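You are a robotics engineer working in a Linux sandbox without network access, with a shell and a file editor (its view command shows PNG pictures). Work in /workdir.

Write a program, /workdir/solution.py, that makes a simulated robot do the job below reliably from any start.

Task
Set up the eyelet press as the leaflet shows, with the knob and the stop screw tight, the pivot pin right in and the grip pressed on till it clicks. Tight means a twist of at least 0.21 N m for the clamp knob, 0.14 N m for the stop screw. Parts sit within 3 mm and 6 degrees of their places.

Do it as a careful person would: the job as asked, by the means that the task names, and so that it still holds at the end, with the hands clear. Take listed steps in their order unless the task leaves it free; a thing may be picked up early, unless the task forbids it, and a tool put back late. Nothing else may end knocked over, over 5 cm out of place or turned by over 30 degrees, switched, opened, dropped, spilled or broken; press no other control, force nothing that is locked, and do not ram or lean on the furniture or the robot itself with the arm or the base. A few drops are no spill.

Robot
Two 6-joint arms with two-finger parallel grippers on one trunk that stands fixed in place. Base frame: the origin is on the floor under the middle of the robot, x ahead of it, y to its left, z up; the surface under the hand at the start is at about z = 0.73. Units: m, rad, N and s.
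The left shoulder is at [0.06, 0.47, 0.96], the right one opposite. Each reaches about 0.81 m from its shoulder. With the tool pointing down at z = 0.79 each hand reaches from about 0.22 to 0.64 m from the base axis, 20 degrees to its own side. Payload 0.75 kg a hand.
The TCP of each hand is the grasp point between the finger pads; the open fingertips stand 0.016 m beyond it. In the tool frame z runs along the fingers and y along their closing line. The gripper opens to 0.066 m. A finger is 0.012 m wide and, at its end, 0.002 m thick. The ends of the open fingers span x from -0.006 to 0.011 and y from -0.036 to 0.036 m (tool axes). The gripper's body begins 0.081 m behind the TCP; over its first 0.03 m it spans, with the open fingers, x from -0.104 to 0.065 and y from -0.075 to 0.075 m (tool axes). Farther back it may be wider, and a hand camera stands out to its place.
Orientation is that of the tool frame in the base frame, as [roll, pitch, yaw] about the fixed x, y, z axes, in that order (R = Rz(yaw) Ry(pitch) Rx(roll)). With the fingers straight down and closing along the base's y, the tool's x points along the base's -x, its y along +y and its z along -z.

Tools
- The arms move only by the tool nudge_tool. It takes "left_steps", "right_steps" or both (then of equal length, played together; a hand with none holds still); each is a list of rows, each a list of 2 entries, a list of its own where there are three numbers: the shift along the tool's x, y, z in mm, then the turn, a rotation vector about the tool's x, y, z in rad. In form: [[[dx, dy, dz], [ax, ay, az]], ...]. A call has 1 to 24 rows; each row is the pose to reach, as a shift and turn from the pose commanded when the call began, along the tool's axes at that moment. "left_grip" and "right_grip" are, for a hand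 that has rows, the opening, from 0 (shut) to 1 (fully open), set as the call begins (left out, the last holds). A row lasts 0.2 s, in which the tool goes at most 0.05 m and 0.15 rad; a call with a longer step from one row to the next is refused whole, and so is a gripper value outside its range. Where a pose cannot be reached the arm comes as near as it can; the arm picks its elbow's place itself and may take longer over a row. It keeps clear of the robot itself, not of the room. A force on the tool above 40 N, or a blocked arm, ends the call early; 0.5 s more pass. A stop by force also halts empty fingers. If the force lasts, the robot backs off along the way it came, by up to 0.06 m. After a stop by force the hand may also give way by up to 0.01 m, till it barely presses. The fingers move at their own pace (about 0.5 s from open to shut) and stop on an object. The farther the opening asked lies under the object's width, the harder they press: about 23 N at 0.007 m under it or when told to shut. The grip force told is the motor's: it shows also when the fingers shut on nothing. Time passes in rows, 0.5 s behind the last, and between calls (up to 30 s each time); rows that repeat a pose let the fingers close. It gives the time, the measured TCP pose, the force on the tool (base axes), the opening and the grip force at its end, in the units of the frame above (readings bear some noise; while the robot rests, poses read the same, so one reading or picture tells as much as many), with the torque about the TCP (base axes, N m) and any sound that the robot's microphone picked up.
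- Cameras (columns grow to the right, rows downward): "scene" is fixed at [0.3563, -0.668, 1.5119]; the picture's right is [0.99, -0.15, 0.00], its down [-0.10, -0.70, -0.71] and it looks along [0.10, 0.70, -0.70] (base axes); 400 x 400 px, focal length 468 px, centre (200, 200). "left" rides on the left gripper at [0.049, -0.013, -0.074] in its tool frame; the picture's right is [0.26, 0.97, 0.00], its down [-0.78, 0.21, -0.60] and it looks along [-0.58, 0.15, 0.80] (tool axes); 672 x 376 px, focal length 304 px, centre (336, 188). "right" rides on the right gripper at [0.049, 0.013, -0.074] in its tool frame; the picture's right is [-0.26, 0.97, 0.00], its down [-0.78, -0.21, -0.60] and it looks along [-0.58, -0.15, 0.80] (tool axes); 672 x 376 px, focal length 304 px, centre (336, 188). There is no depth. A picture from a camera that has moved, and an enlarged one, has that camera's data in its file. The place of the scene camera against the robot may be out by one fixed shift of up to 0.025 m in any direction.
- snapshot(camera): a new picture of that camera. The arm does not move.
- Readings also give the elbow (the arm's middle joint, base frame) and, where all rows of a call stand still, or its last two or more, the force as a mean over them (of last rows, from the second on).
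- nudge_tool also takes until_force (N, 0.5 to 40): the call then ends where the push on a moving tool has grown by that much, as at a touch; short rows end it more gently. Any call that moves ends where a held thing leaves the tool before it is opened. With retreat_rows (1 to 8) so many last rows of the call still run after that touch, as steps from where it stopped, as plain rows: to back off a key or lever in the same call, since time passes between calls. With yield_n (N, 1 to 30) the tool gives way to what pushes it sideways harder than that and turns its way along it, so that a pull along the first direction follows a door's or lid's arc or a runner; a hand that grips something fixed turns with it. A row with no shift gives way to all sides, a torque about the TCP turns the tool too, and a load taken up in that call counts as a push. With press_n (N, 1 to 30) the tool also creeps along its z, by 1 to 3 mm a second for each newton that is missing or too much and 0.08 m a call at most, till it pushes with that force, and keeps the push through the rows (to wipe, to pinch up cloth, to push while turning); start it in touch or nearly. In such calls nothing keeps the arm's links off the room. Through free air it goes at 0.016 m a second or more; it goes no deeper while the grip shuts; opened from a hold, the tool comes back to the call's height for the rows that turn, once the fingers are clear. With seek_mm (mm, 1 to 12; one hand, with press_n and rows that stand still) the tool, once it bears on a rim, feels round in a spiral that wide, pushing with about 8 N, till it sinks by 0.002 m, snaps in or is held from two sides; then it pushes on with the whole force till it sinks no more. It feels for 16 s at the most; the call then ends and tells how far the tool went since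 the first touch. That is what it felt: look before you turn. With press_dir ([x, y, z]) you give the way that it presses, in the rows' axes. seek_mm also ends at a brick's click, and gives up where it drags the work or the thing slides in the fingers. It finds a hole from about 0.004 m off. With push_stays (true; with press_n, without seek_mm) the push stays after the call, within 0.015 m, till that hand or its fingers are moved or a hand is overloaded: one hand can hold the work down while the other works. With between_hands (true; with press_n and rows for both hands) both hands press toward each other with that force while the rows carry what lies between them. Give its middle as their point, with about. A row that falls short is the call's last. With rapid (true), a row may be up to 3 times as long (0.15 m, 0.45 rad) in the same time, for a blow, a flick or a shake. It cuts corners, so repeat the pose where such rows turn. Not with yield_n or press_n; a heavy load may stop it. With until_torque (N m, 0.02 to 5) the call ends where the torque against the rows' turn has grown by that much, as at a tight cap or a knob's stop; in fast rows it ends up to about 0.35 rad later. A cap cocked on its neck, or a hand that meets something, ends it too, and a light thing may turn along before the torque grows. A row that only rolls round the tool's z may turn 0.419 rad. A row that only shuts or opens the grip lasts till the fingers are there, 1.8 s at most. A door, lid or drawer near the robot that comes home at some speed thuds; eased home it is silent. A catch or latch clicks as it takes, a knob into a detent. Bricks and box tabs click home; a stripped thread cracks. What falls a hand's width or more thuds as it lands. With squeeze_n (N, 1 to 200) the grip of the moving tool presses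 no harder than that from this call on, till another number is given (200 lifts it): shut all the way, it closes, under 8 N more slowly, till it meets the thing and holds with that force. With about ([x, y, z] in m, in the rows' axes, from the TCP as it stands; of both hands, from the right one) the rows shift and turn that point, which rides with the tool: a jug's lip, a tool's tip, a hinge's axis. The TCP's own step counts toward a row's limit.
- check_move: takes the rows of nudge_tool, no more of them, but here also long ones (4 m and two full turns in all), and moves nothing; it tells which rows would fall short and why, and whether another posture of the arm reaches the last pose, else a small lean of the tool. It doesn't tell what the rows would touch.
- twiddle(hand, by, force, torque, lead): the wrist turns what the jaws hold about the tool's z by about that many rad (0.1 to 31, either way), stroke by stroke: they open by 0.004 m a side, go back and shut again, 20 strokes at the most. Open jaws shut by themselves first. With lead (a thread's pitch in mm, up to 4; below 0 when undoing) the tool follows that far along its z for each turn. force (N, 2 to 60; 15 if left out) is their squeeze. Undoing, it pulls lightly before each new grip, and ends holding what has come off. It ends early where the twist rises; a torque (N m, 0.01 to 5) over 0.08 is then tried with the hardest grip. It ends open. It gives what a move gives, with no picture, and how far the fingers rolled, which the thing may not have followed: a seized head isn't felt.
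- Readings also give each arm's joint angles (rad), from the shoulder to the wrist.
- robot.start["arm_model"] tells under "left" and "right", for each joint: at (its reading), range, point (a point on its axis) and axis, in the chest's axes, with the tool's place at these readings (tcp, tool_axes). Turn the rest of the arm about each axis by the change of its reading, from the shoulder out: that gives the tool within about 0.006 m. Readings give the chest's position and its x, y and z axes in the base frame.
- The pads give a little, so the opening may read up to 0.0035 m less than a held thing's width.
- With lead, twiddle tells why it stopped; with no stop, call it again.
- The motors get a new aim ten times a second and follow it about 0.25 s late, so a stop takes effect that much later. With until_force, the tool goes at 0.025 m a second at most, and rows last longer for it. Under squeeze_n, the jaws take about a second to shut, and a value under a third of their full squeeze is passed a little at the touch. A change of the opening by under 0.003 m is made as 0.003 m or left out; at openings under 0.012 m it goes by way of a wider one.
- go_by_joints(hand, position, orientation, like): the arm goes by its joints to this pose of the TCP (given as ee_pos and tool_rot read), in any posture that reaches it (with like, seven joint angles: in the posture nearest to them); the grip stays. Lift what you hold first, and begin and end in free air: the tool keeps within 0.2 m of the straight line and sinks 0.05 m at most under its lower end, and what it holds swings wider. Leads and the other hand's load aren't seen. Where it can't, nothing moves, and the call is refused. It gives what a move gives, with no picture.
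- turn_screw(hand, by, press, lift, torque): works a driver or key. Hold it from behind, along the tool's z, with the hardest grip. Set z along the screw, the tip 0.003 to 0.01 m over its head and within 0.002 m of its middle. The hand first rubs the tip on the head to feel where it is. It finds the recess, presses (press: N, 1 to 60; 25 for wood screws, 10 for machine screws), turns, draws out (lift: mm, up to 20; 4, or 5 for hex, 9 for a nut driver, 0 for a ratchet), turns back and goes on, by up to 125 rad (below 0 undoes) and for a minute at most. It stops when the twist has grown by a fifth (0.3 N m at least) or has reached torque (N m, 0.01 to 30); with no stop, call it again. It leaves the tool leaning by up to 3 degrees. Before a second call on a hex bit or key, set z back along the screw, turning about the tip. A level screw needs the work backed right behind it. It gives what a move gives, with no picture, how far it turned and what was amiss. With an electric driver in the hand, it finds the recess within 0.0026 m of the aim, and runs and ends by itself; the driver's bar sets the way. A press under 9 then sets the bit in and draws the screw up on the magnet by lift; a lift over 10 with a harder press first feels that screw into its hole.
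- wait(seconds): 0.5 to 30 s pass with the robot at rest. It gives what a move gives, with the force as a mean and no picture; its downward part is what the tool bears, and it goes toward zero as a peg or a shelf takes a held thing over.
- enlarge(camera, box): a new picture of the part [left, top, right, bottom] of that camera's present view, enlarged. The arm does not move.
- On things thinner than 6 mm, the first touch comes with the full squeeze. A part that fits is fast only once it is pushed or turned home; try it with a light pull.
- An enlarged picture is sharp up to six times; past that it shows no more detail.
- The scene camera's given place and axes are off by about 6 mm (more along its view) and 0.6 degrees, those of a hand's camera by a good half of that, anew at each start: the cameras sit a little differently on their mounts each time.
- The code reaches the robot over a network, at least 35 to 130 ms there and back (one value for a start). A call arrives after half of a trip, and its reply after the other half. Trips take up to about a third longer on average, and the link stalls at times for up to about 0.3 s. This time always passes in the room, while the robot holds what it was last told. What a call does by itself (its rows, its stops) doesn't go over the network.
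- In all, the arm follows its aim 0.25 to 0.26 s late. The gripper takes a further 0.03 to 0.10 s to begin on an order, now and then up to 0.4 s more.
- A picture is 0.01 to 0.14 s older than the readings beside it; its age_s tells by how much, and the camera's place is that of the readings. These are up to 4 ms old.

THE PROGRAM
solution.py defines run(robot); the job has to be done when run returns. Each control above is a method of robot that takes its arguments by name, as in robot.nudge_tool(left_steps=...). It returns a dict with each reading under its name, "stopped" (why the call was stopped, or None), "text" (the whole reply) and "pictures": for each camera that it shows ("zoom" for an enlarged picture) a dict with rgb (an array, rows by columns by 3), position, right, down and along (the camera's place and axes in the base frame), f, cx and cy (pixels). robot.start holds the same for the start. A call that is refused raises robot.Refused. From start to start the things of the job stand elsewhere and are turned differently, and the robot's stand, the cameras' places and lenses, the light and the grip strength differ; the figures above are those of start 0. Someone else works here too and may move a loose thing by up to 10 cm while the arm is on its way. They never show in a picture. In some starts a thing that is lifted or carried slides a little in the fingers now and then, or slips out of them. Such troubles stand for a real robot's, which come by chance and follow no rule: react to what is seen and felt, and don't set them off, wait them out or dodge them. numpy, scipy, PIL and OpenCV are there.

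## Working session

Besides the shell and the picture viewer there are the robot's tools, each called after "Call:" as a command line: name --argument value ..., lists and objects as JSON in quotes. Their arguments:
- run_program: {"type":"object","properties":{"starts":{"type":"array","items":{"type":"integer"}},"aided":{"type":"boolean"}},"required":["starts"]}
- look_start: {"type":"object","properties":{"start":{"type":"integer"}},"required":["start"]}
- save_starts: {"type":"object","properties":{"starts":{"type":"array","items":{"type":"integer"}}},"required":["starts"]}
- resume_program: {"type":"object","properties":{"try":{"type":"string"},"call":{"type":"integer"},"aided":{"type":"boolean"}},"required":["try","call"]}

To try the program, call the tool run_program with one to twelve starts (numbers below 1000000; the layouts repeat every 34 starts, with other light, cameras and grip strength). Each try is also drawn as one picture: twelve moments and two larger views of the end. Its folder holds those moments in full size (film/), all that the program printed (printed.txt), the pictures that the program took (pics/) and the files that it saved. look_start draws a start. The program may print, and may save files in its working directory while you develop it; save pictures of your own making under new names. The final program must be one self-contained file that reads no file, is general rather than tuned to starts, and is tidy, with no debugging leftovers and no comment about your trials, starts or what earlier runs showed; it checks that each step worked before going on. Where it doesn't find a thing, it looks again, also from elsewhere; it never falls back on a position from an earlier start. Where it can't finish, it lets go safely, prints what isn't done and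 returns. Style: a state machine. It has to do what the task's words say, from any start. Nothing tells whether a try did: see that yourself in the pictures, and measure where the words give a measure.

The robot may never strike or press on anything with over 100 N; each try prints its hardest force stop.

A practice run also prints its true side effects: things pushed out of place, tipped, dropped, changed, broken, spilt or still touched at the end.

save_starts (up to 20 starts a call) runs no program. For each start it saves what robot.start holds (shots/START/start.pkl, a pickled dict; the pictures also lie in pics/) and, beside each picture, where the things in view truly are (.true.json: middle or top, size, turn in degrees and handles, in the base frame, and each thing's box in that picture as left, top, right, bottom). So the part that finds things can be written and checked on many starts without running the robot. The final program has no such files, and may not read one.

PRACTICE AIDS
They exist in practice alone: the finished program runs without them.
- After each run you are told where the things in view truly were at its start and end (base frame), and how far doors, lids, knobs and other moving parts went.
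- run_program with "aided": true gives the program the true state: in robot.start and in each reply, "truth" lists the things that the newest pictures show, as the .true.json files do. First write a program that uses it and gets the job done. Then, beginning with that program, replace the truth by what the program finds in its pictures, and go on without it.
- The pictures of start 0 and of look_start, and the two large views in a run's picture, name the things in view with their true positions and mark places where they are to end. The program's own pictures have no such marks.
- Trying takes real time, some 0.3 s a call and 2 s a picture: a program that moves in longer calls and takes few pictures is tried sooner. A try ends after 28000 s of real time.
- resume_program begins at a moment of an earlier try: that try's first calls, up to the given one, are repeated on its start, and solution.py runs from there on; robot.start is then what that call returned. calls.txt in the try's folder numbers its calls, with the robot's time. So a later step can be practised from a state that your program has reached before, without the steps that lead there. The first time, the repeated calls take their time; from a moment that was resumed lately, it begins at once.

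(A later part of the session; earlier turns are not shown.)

```bash
cd /workdir && wc -l src/*.py dev/*.py && cat mk.sh lg.sh sur.sh
```

```text
   142 src/a_base.py
   120 src/b_shape.py
   237 src/c_models.py
   228 src/d_vision.py
   139 src/e_plan.py
    88 src/f_calib.py
   163 src/g_arm.py
   167 src/h_find.py
   355 src/i_sight.py
   190 src/j_hold.py
   150 src/k_work.py
    99 src/l_fit.py
    43 dev/ba.py
     6 dev/d10.py
    15 dev/d7.py
    18 dev/f1.py
    38 dev/f10.py
    22 dev/f2.py
    31 dev/f3.py
     8 dev/f4.py
    15 dev/f5.py
    37 dev/f6.py
     9 dev/f7.py
    15 dev/f8.py
    13 dev/f9.py
    51 dev/hooks.py
    24 dev/k0.py
    29 dev/k1.py
    33 dev/k2.py
    17 dev/k3.py
     6 dev/k4.py
    17 dev/lay.py
    16 dev/mont.py
    18 dev/p1.py
    20 dev/p2.py
     8 dev/p3.py
     3 dev/p4.py
    10 dev/p5.py
    30 dev/t1.py
    33 dev/t2.py
    28 dev/t3.py
    57 dev/t4.py
    27 dev/t5.py
    13 dev/t6.py
    12 dev/t7.py
    40 dev/t8.py
    32 dev/t9.py
    49 dev/tri.py
    32 dev/util.py
     9 dev/v10.py
    17 dev/v11.py
    12 dev/v12.py
     4 dev/v13.py
    10 dev/v14.py
     7 dev/v15.py
    10 dev/v5.py
    11 dev/v6.py
     9 dev/v7.py
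     9 dev/v8.py
    13 dev/v9.py
    26 dev/x8.py
  3090 total
#!/bin/bash
cd /workdir && cat src/*.py dev/hooks.py dev/$1.py > solution.py && python -m py_compile solution.py && python -m pyflakes solution.py 2>/dev/null | grep -v "imported but" | head
d=$(ls -d runs/$1_start$2* | head -1); cut -c1-${W:-200} $d/log.txt | sed 's/  */ /g; s/\[ /[/g' | grep -vE "${X:-^$}"
for d in runs/$1_start*; do echo == $d; grep -E "ERR|MISSING|DUMP sur|Trace|Error" $d/log.txt | cut -d' ' -f3- | sed 's/\.[0-9]*//g; s/  */ /g' | tr '\n' ';'; echo; [ -n "$2" ] && grep -E "try|record" $d/log.txt | awk '$2=="try" && $4>0.4 && $6>0.2{printf "%s %s %.2f/%s/%.1f; ",$1,$3,$4,$5,$6} $2=="record"{printf "<<REC "}'; echo; done
```

```bash
cd /workdir && cat src/a_base.py src/b_shape.py src/c_models.py
```

```text
import copy
import itertools
import math
from functools import lru_cache

import cv2
import numpy as np
from scipy.optimize import least_squares
from scipy.spatial import ConvexHull
from scipy.spatial.distance import cdist
from scipy.spatial.transform import Rotation

DEG = math.pi / 180
MM = 0.001
EX, EY, EZ = np.eye(3)
HANDS = ("left", "right")
OTHER = {"left": "right", "right": "left"}
BOARDS = ("rack", "rest")
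TURNED = ("die", "knob", "screw", "spring", "ram", "pin", "grip")


# ---------------------------------------------------------------- geometry

def unit(v):
    v = np.asarray(v, float)
    return v / (np.linalg.norm(v, axis=-1, keepdims=True) + 1e-12)


def norm(v):
    return float(np.linalg.norm(v))


def wrap(a):
    return (a + math.pi) % (2 * math.pi) - math.pi


def rot(v):
    """Rotation matrix of a rotation vector."""
    return cv2.Rodrigues(np.asarray(v, float))[0]


def rotvec(R):
    return Rotation.from_matrix(R).as_rotvec()


def pose(R=None, p=(0, 0, 0)):
    T = np.eye(4)
    if R is not None:
        T[:3, :3] = R
    T[:3, 3] = p
    return T


def inv(T):
    return pose(T[:3, :3].T, -T[:3, :3].T @ T[:3, 3])


def apply(T, P):
    return np.asarray(P, float) @ T[:3, :3].T + T[:3, 3]


def shifted(T, d):
    return pose(T[:3, :3], T[:3, 3] + d)


def turned(T, v, about):
    """T turned by the rotation vector v about a point, both in T's parent frame."""
    R = rot(v)
    return pose(R @ T[:3, :3], R @ (T[:3, 3] - about) + about)


def gap(A, B):
    """Shift and turn, in the parent's axes, that lead from pose A to pose B."""
    return B[:3, 3] - A[:3, 3], rotvec(B[:3, :3] @ A[:3, :3].T)


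def blend(A, B, s):
    d, w = gap(A, B)
    return pose(rot(w * s) @ A[:3, :3], A[:3, 3] + d * s)


def swing(a, b):
    """The shortest rotation vector that takes direction a to direction b."""
    c = np.cross(a, b)
    if norm(c) < 1e-9 and np.dot(a, b) < 0:
        return unit(np.cross(a, EX if abs(a[0]) < 0.8 else EY)) * math.pi
    return unit(c) * math.atan2(norm(c), np.dot(a, b))


def heading(v):
    return math.atan2(v[1], v[0])


def tool_axes(yaw, tilt):
    """Fingers down, then leaned by tilt so that they point toward the heading yaw."""
    return rot(EZ * yaw) @ rot(EY * (math.pi - tilt))


# -------------------------------------------------------------- kinematics

SIDE = {"left": -1.0, "right": 1.0}
SHOULDER = {"left": np.array([0.06, 0.47, 0.96]), "right": np.array([0.06, -0.47, 0.96])}
LINKS = np.array([[0, 0, 0], [0.05955, 0, 0.3], [0, 0, 0.2], [0, 0, 0.1], [0, 0, 0.1047], [0, 0, 0.095]])


def joint_frames(hand, q):
    """Points and axes of the six joints, and the tool's pose."""
    R, p = np.eye(3), SHOULDER[hand].copy()
    points, axes = np.empty((6, 3)), np.empty((6, 3))
    for j in range(6):
        local = EY if j in (1, 2, 4) else EZ * SIDE[hand]
        points[j], axes[j] = p, R @ local
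        R = R @ rot(local * q[j])
        p = p + R @ LINKS[j]
    return points, axes, pose(R, p)


def forward(hand, q):
    return joint_frames(hand, q)[2]


def inverse(hand, T, like=None):
    """Joint angles (elbow up) for a tool pose, or None when it is beyond the arm's length."""
    w = T[:3, 3] - (LINKS[4, 2] + LINKS[5, 2]) * T[:3, 2] - SHOULDER[hand]
    upper, fore = norm(LINKS[1]), LINKS[2, 2] + LINKS[3, 2]
    kink = math.atan2(LINKS[1, 0], LINKS[1, 2])
    c = (w @ w - upper ** 2 - fore ** 2) / (2 * upper * fore)
    if abs(c) >= 1:
        return None
    bend = math.acos(c)
    a = heading(w)
    lean = math.atan2(math.hypot(w[0], w[1]), w[2]) - math.atan2(fore * math.sin(bend), upper + fore * c)
    q2, q3 = lean - kink, bend + kink
    W = (rot(EZ * a) @ rot(EY * (q2 + q3))).T @ T[:3, :3]
    q5 = math.acos(min(1, max(-1, W[2, 2])))
    q4, q6 = math.atan2(W[1, 2], W[0, 2]), math.atan2(W[2, 1], -W[2, 0])
    s = SIDE[hand]
    q = np.array([s * a, q2, q3, s * q4, q5, s * q6])
    if like is None:
        return q
    flipped = np.array([s * a, q2, q3, s * wrap(q4 + math.pi), -q5, s * wrap(q6 + math.pi)])
    return min(q, flipped, key=lambda v: norm(v - like))


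# ------------------------------------------------------------------ shapes

ALONG_X = pose(np.array([[0, 0, 1.0], [1, 0, 0], [0, 1, 0]]))
ALONG_Y = pose(np.array([[0, 1.0, 0], [0, 0, 1], [1, 0, 0]]))
UPRIGHT = np.eye(4)


def at(x, y, z=0.0, frame=UPRIGHT):
    return shifted(frame, (x, y, z))


def arc(x, y, r, start, end, n=8):
    return [(x + r * math.cos(a), y + r * math.sin(a)) for a in np.linspace(start, end, n + 1) * DEG]


def rect(x0, x1, y0, y1):
    return [(x0, y0), (x1, y0), (x1, y1), (x0, y1)]


class Shape:
    """A rigid thing: edge samples to find it by, convex pieces for sight and clearance.

    It is drawn up in millimetres and kept in metres.
    """

    def __init__(self, step=1.0):
        self.step, self.bevel, self.opaque, self.rows, self.pieces = step, 0.0, True, [], []

    def edge(self, a, b, n1, n2, frame=UPRIGHT):
        n1, n2 = unit(n1), unit(n2)
        inset = (n1 + n2) * self.bevel * (n1 @ n2 < 0.3)
        a, b = apply(frame, a - inset), apply(frame, b - inset)
        n = int(norm(b - a) / self.step + 0.3183) or 1
        s = (np.arange(n)[:, None] + 0.5) / n
        rest = np.r_[unit(b - a), frame[:3, :3] @ n1, frame[:3, :3] @ n2, norm(b - a) / n * MM]
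        self.rows.append(np.c_[(a + s * (b - a)) * MM, np.tile(rest, (n, 1))])

    def solid(self, points, frame=UPRIGHT):
        self.pieces.append(apply(frame, points) * MM)

    def slab(self, outline, lo, hi, frame=UPRIGHT):
        self.solid([(x, y, z) for x, y in outline for z in (lo, hi)], frame)

    def prism(self, outline, lo, hi, frame=UPRIGHT, foot=True, solid=True):
        """An anticlockwise outline drawn out from lo to hi."""
        P = np.c_[np.array(outline, float), np.zeros(len(outline))]
        Q = np.roll(P, -1, 0)
        N = np.cross(Q - P, EZ)
        for i in range(len(P)):
            self.edge(P[i] + EZ * hi, Q[i] + EZ * hi, N[i], EZ, frame)
            self.edge(P[i] + EZ * lo, P[i] + EZ * hi, N[i], N[i - 1], frame)
            if foot:
                self.edge(P[i] + EZ * lo, Q[i] + EZ * lo, N[i], -EZ, frame)
        if solid:
            self.slab(outline, lo, hi, frame)

    def lathe(self, profile, frame=UPRIGHT, n=40, flute=0.0):
        """A turned surface, with eight flutes if they have a depth; the profile (r, z) runs with the material on its left."""
        P = np.array(profile, float)
        slope = unit(np.diff(P, axis=0))

        def outward(a):
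            return np.array([math.cos(a), math.sin(a), 0]) * (1 - flute * math.sin(4 * a) ** 2)

        def point(i, a):
            return outward(a) * P[i, 0] + EZ * P[i, 1]

        def normal(i, a):
            return np.cross(outward(a + h) - outward(a - h), outward(a) * slope[i, 0] + EZ * slope[i, 1])

        h = math.pi / n
        for a in np.arange(n) * 2 * h:
            for i in range(len(P) - 1):
                if i:
                    self.edge(point(i, a - h), point(i, a + h), normal(i - 1, a), normal(i, a), frame)
                if slope[i, 1] > 0.05:
                    self.edge(point(i, a), point(i + 1, a), normal(i, a - h), normal(i, a + h), frame)

    def rod(self, profile, frame=UPRIGHT):
        self.solid([(x, y, z) for r, z in profile for x, y in arc(0, 0, r, 0, 337.5, 15)], frame)

    def hole(self, r, z, frame=UPRIGHT):
        self.bevel = 0.0
        self.lathe([(r + 1, z), (r, z), (r, z - 1)], frame, 32)

    def done(self):
        planes = [np.unique(ConvexHull(p).equations.round(6), axis=0) for p in self.pieces]
        self.planes = np.vstack(planes)
        self.starts = np.cumsum([0] + [len(p) for p in planes[:-1]])
        corners = np.vstack(self.pieces)
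        self.middle = (corners.min(0) + corners.max(0)) / 2
        self.radius = np.linalg.norm(corners - self.middle, axis=1).max()
        rows = np.vstack(self.rows) if self.rows else np.zeros((0, 13))
        self.P, self.D, self.A, self.B, self.length = rows[:, :3], rows[:, 3:6], rows[:, 6:9], rows[:, 9:12], rows[:, 12]
        self.sharp = (self.A * self.B).sum(1) < math.cos(24 * DEG)
        return self

    def distance(self, P):
        """A lower bound of each point's distance; below zero inside."""
        d = P @ self.planes[:, :3].T + self.planes[:, 3]
        return np.maximum.reduceat(d, self.starts, axis=1).min(1)

    def hides(self, P, eye, grow):
        """Which points the shape, grown by so much, hides from the eye."""
        a = (P @ self.planes[:, :3].T + (self.planes[:, 3] - grow)).astype(np.float32)
        b = (self.planes[:, :3] @ eye + (self.planes[:, 3] - grow)).astype(np.float32)
        rise = b - a
        t = -a / np.where(np.abs(rise) < 1e-9, np.float32(1e-9), rise)
        enter = np.maximum.reduceat(np.where(rise < 0, t, 0), self.starts, axis=1)
        leave = np.minimum.reduceat(np.where(rise >= 0, t, 1), self.starts, axis=1)
        return (np.maximum(enter, 0) < np.minimum(leave, 1)).any(1)

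    def facing(self, eye):
        """The samples that would show as an edge from the eye, and which of them lie on an outline."""
        v = eye - self.P
        a, b = (v * self.A).sum(1) > 0, (v * self.B).sum(1) > 0
        index = np.flatnonzero(np.where(self.sharp, a | b, a != b))
        return index, (a != b)[index]


def V(x):
    return x


def press_shape():
    """Origin on the bench under the ram; x is the way the shoe slides in, y points to the column."""
    s = Shape(1.5)
    w, front, back, r, top = 45.0, -50.0, 110.0, V(10.39), 14.0
    tw, tip, tr = V(27.05), V(-81.97), V(8.43)
    plate = (arc(r - w, front + r, r, 180, 270) + arc(w - r, front + r, r, 270, 360)
             + arc(w - r, back - r, r, 0, 90) + arc(r - w, back - r, r, 90, 180))
    tongue = [(-w, tw)] + arc(tip + tr, tw - tr, tr, 90, 180) + arc(tip + tr, tr - tw, tr, 180, 270) + [(-w, -tw)]
    s.bevel = V(0.0521)
    s.prism(plate + tongue, V(0.2636), top, solid=False)
    s.slab(plate, -2, top)
    s.slab(tongue + [(0, 0)], -2, top)
    s.hole(V(3.24), top, at(V(-59.93), 0))
    bx, washer, thick = V(32.96), V(6.56), V(1.34)
    for y in (V(-37.98), V(97.91)):
        for x in (-bx, bx):
            s.lathe([(washer, top), (washer, top + thick), (0, top + thick)], at(x, y), 24)
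            s.rod([(4.8, top), (4.8, top + 4.8)], at(x, y))
    inner, outer, near, far, high = V(15.42), V(21.10), V(-35.97), V(26.16), V(20.11)
    rail = [(inner, top), (outer, top), (outer, high), (V(16.50), high), (inner, V(18.49))]
    s.prism(rail, near, far, ALONG_X)
    s.prism([(-y, z) for y, z in rail[::-1]], near, far, ALONG_X)
    half, stop, rear, high = V(15.31), V(20.81), V(26.13), V(21.87)
    s.prism([(top, rear), (top, stop), (V(19.74), stop), (high, V(20.20)), (high, rear)], -half, half, ALONG_Y)
    deck, cw, neck, foot = V(120.05), V(14.97), V(12.58), V(46.94)
    spine = [(V(95.83), top), (V(90.01), V(79.75)), (V(81.91), V(106.04)), (V(60.47), deck)]
    throat = [(neck, deck), (neck, V(84.09)), (V(37.93), V(81.83)), (V(51.92), V(65.97)), (V(53.95), V(35.10)), (foot, top)]
    s.prism(spine + throat, -cw, cw, ALONG_X, solid=False)
    for piece in (spine + throat[3:5], spine[2:] + throat[:3], spine[2:] + throat[2:4], spine[:2] + throat[4:]):
        s.slab(piece, -cw, cw, ALONG_X)
    guide, chin, ring, brim, seat = V(18.73), V(80.02), V(17.02), V(123.00), V(11.56)
    s.lathe([(ring, deck), (ring, brim), (V(12.47), brim), (seat, V(121.92)), (seat, deck), (8, deck)])
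    s.bevel = V(0.1276)
    s.lathe([(0, chin), (guide, chin), (guide, deck), (ring, deck)])
    s.rod([(guide, chin), (guide, deck)])
    for a in range(0, 360, 45):
        s.slab(arc(0, 0, ring, a, a + 45, 2) + arc(0, 0, 13, a, a + 45, 1), deck - 1, brim)
    nose = V(10.69)
    s.prism([(-nose, -12)] + arc(0, V(-38.04), nose, 180, 360, 16) + [(nose, -12)], V(100.21), deck)
    py, pz, cheek, slot, face, eye = V(44.05), V(163.91), V(15.94), V(6.47), V(14.45), V(4.44)
    outline = [(py - cheek, deck - 2), (py + cheek, deck - 2)] + arc(py, V(163.77), cheek, 0, 180, 16)
    s.prism(outline, -face, -slot, ALONG_X)
    s.prism(outline, slot, face, ALONG_X)
    s.slab(rect(-slot - 1, slot + 1, py + 9, py + cheek), deck, pz + 6)
    s.rod([(9, face), (9, face + 5)], at(0, py, pz, ALONG_X))
    s.hole(V(7.07), deck)
    s.hole(V(3.42), deck, at(0, V(-37.98)))
    s.hole(eye, face, at(0, py, pz, pose(rot(-EY * 90 * DEG))))
    return s.done()


def finger_shape():
    """One finger in the tool's axes, the inner edge of its tip at y = 0."""
    s = Shape(0.7)
    toe, end = V(0.0969), V(16.15)
    offset = V(0.1385)
    bx, bz, br = V(19.96), V(-50.93), V(7.20)

    def inner(x, z):
        return np.array([x, offset + toe * (end - z), z])

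    tip_back, tip_front, knee, heel = (V(-2.39), end), (V(7.53), end), (V(18.63), V(-39.16)), (V(-26.04), -51)
    outline = [heel, tip_back, tip_front, knee] + arc(bx, bz, br, 45, -45, 6)
    window = [(V(12.96), -47), (V(9.96), V(-43.83)), (V(1.41), V(-1.84)), (V(-15.60), -50)]
    for line in (outline, window):
        for a, b in zip(line, line[1:]):
            s.edge(inner(*a), inner(*b), -EY, np.cross(inner(*b) - inner(*a), EY))
    thick = [(end, V(2.01)), (-6, V(11.77)), (-26, V(20.57))]
    back = [(np.interp(z, [knee[1], end], [knee[0], tip_front[0]]), y, z) for z, y in thick]
    for a, b in zip(back, back[1:]):
        s.edge(a, b, (1, 0, 0.15), (0, 1, 0.4))
    thick += [(-41, 25.7), (-60, 27.5), (-81, 27.5)]
    for piece in ([tip_back, tip_front, (back[2][0], -26), knee, (15, -81), (-25, -81), heel, (-19, -26)],
                  [knee, (0, -50)] + arc(bx, bz, br, 45, -90, 6)):
        s.solid([inner(*p) for p in piece] + [(x, np.interp(-z, *zip(*[(-a, b) for a, b in thick])), z) for x, z in piece])
    return s.done()


@lru_cache(maxsize=32)
def jaws_shape(width):
    """Both fingers at an opening."""
    s, rows = Shape(), np.vstack(FINGER.rows)
    rows[:, 1] += width / 2
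    for side in (1, -1):
        s.rows.append(rows * ([1, side, 1] * 4 + [1]))
        s.pieces += [(p + EY * width / 2) * [1, side, 1] for p in FINGER.pieces]
    return s.done()


def turned_shape(*sections, step=0.5):
    """A turned part from its tip up; each section is a convex stretch of the profile."""
    s = Shape(step)
    profile = [p for section in sections for p in section]
    s.lathe([(0, profile[0][1])] + profile + [(0, profile[-1][1])])
    for section in sections:
        s.rod(section)
    return s


def die_shape():
    stem, r, neck, top = V(6.14), 11.0, V(9.32), V(20.82)
    return turned_shape([(stem - 1, 0), (stem, 1), (stem, neck)], [(r, neck), (r, V(18.61)), (V(9.01), top)],
                        [(V(4.46), top), (V(3.17), V(23.17))]).done()


def knob_shape():
    stem, boss, r, collar, chin, top = V(2.70), V(6.73), 14.0, V(17.91), V(26.00), 39.0
    s = turned_shape([(stem - 0.7, 0), (stem, 0.7), (stem, collar)], [(boss, collar), (boss, chin)])
    head = [(V(12.86), chin), (r, V(26.97)), (r, V(37.04)), (V(11.94), top)]
    s.lathe([(boss, chin)] + head + [(0, top)], n=64, flute=V(1.33) / r)
    s.rod([(radius - 0.4, z) for radius, z in head])
    return s.done()


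def screw_shape():
    stem, boss, r, collar, chin, top = V(2.52), V(5.26), V(10.63), V(9.09), V(23.08), 33.0
    return turned_shape([(stem - 0.7, 0), (stem, 0.7), (stem, collar)], [(boss, collar), (boss, chin)],
                        [(r, chin), (r, top)]).done()


def spring_shape():
    s = Shape(0.8)
    coil, wire, turns, closed, rise, half = V(9.82), V(0.92), V(3.01), V(1.98), V(9.84), V(12.05)
    t = np.linspace(-turns, turns, 217)
    z = 13 + np.interp(t, (-turns, -closed, closed, turns), (-half, -rise, rise, half))
    out = np.c_[np.cos(2 * math.pi * t), np.sin(2 * math.pi * t), 0 * t]
    for a in np.arange(12) * 30 * DEG:
        line = out * (coil + wire * math.cos(a)) + np.outer(z + wire * math.sin(a), EZ)
        for i in range(len(t) - 1):
            faces = [unit(out[i] + out[i + 1]) * math.cos(b) + EZ * math.sin(b) for b in (a - 15 * DEG, a + 15 * DEG)]
            s.edge(line[i], line[i + 1], *faces)
    s.rod([(10.75, 0), (10.75, 26)])
    s.done().sharp[:] = False
    s.opaque = False
    return s


def ram_shape():
    shaft, r, chin = V(6.94), 13.0, V(99.97)
    return turned_shape([(V(3.00), 0), (shaft, V(7.94)), (shaft, chin)], [(r, chin), (r, V(108.27)), (V(11.48), 110)],
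                        step=1).done()


def pin_shape():
    shaft, boss, r, collar, chin, top = V(3.89), V(6.03), V(8.90), V(28.96), V(32.03), 47.0
    return turned_shape([(V(1.65), 0), (shaft, V(1.98)), (shaft, collar)], [(boss, collar), (boss, chin)],
                        [(V(7.64), chin), (r, V(32.52)), (r, V(45.20)), (V(7.36), top)]).done()


def grip_shape():
    r = V(10.67)
    s = turned_shape([(V(9.33), 0), (r, V(0.86)), (r, V(60.08)), (V(7.13), 64)])
    s.hole(V(6.06), 0, pose(rot(EX * math.pi)))
    return s.done()


def lever_shape():
    """Origin in the eye; z runs to the tang, y along the eye, x up."""
    s = Shape(0.8)
    h, w, shoulder, tang, end = V(7.64), V(6.05), V(138.18), V(4.72), V(174.63)
    s.prism([(shoulder, -h), (shoulder, h)] + arc(0, 0, h, 90, 270, 12), -w, w, ALONG_Y)
    profile = [(tang, shoulder), (tang, V(172.45)), (V(2.11), end)]
    s.lathe([(tang + 1, shoulder)] + profile + [(0, end)], n=24)
    s.rod(profile)
    eye = V(4.68)
    for side in (1, -1):
        s.hole(eye, w, pose(rot(EX * side * 90 * DEG)))
    return s.done()


def shoe_shape():
    """Origin under the die's hole; x is the way it slides in."""
    s = Shape(0.8)
    w, nose, cut, top = V(14.88), V(19.93), V(2.82), V(9.53)
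    tail = nose - 106
    s.prism([(tail, -w), (nose - cut, -w), (nose, cut - w), (nose, w - cut), (nose - cut, w), (tail, w)], 0, top)
    s.hole(V(6.38), top)
    s.hole(V(3.63), top, at(V(-60.02), 0))
    return s.done()


def rack_shape():
    s = Shape(1.5)
    top = V(10.86)
    s.prism(rect(-54, 54, -95, 95), 0, top)
    for x, y, r, bore, high in ((V(-28.07), V(62.83), V(14.62), V(8.34), V(42.64)), (V(-28.03), V(0.4236), V(13.50), V(6.49), V(20.59)),
                                (V(28.20), V(0.3781), V(10.45), V(3.40), V(20.56)), (V(28.22), V(62.63), V(10.52), V(3.29), V(30.59)),
                                (V(0.0395), V(-59.90), V(7.07), 0, V(19.51))):
        s.lathe([(r + 1, top), (r, top), (r, high), (0, high)], at(x, y), 32)
        s.rod([(r, top), (r, high)], at(x, y))
        if bore:
            s.hole(bore, high, at(x, y))
    return s.done()


def rest_shape():
    s = Shape(1.5)
    top = V(11.58)
    s.prism(rect(-105, 105, -65, 65), 0, top)
    for block in ((V(-75.20), V(-65.31), V(26.22), V(53.84), 24), (V(19.73), V(29.97), V(26.17), V(54.56), 24),
                  (V(-72.08), V(-48.14), V(-33.98), V(-20.25), V(24.84)), (V(-72.22), V(-48.03), V(-56.95), V(-45.79), V(17.49)),
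                  (V(21.19), V(29.27), V(-46.10), V(-14.01), V(22.08)), (V(57.91), V(66.95), V(-45.86), V(-14.22), V(23.38))):
        s.prism(rect(*block[:4]), top, block[4])
    return s.done()


def boxes_shape(*boxes):
    s = Shape()
    for box in boxes:
        s.slab(rect(*box[:4]), *box[4:])
    return s.done()


def backdrop_shape():
    """The room that is left alone: the leaflet and the wall behind the press, and the workplaces to its sides."""
    s = Shape()
    s.slab([(0, 130), (275, 255), (275, 600), (0, 600)], -1200, 1200, ALONG_Y)
    s.slab(rect(380, 600, -1200, 1200), 0, 1000)
    s.slab(rect(-320, 300, 500, 1200), 0, 70)
    s.slab(rect(-320, 300, -1200, -440), 0, 70)
    return s.done()


FINGER = finger_shape()
SHAPES = {"press": press_shape(), "rack": rack_shape(), "rest": rest_shape(), "shoe": shoe_shape(), "die": die_shape(),
          "knob": knob_shape(), "screw": screw_shape(), "spring": spring_shape(), "ram": ram_shape(),
          "lever": lever_shape(), "pin": pin_shape(), "grip": grip_shape(), "backdrop": backdrop_shape(),
          "unknown": boxes_shape((-300, 500, -700, 700, 0, 190), (220, 500, -700, 700, 0, 280)),
          "clutter": boxes_shape((-300, 500, -700, 700, 0, 125)),
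          "palm": boxes_shape((-35, 35, -75, 75, -110, -81), (-35, 35, -35, 35, -220, -100), (-110, -35, -30, 30, -150, -90),
                              (35, 68, -28, 28, -97, -68))}
```

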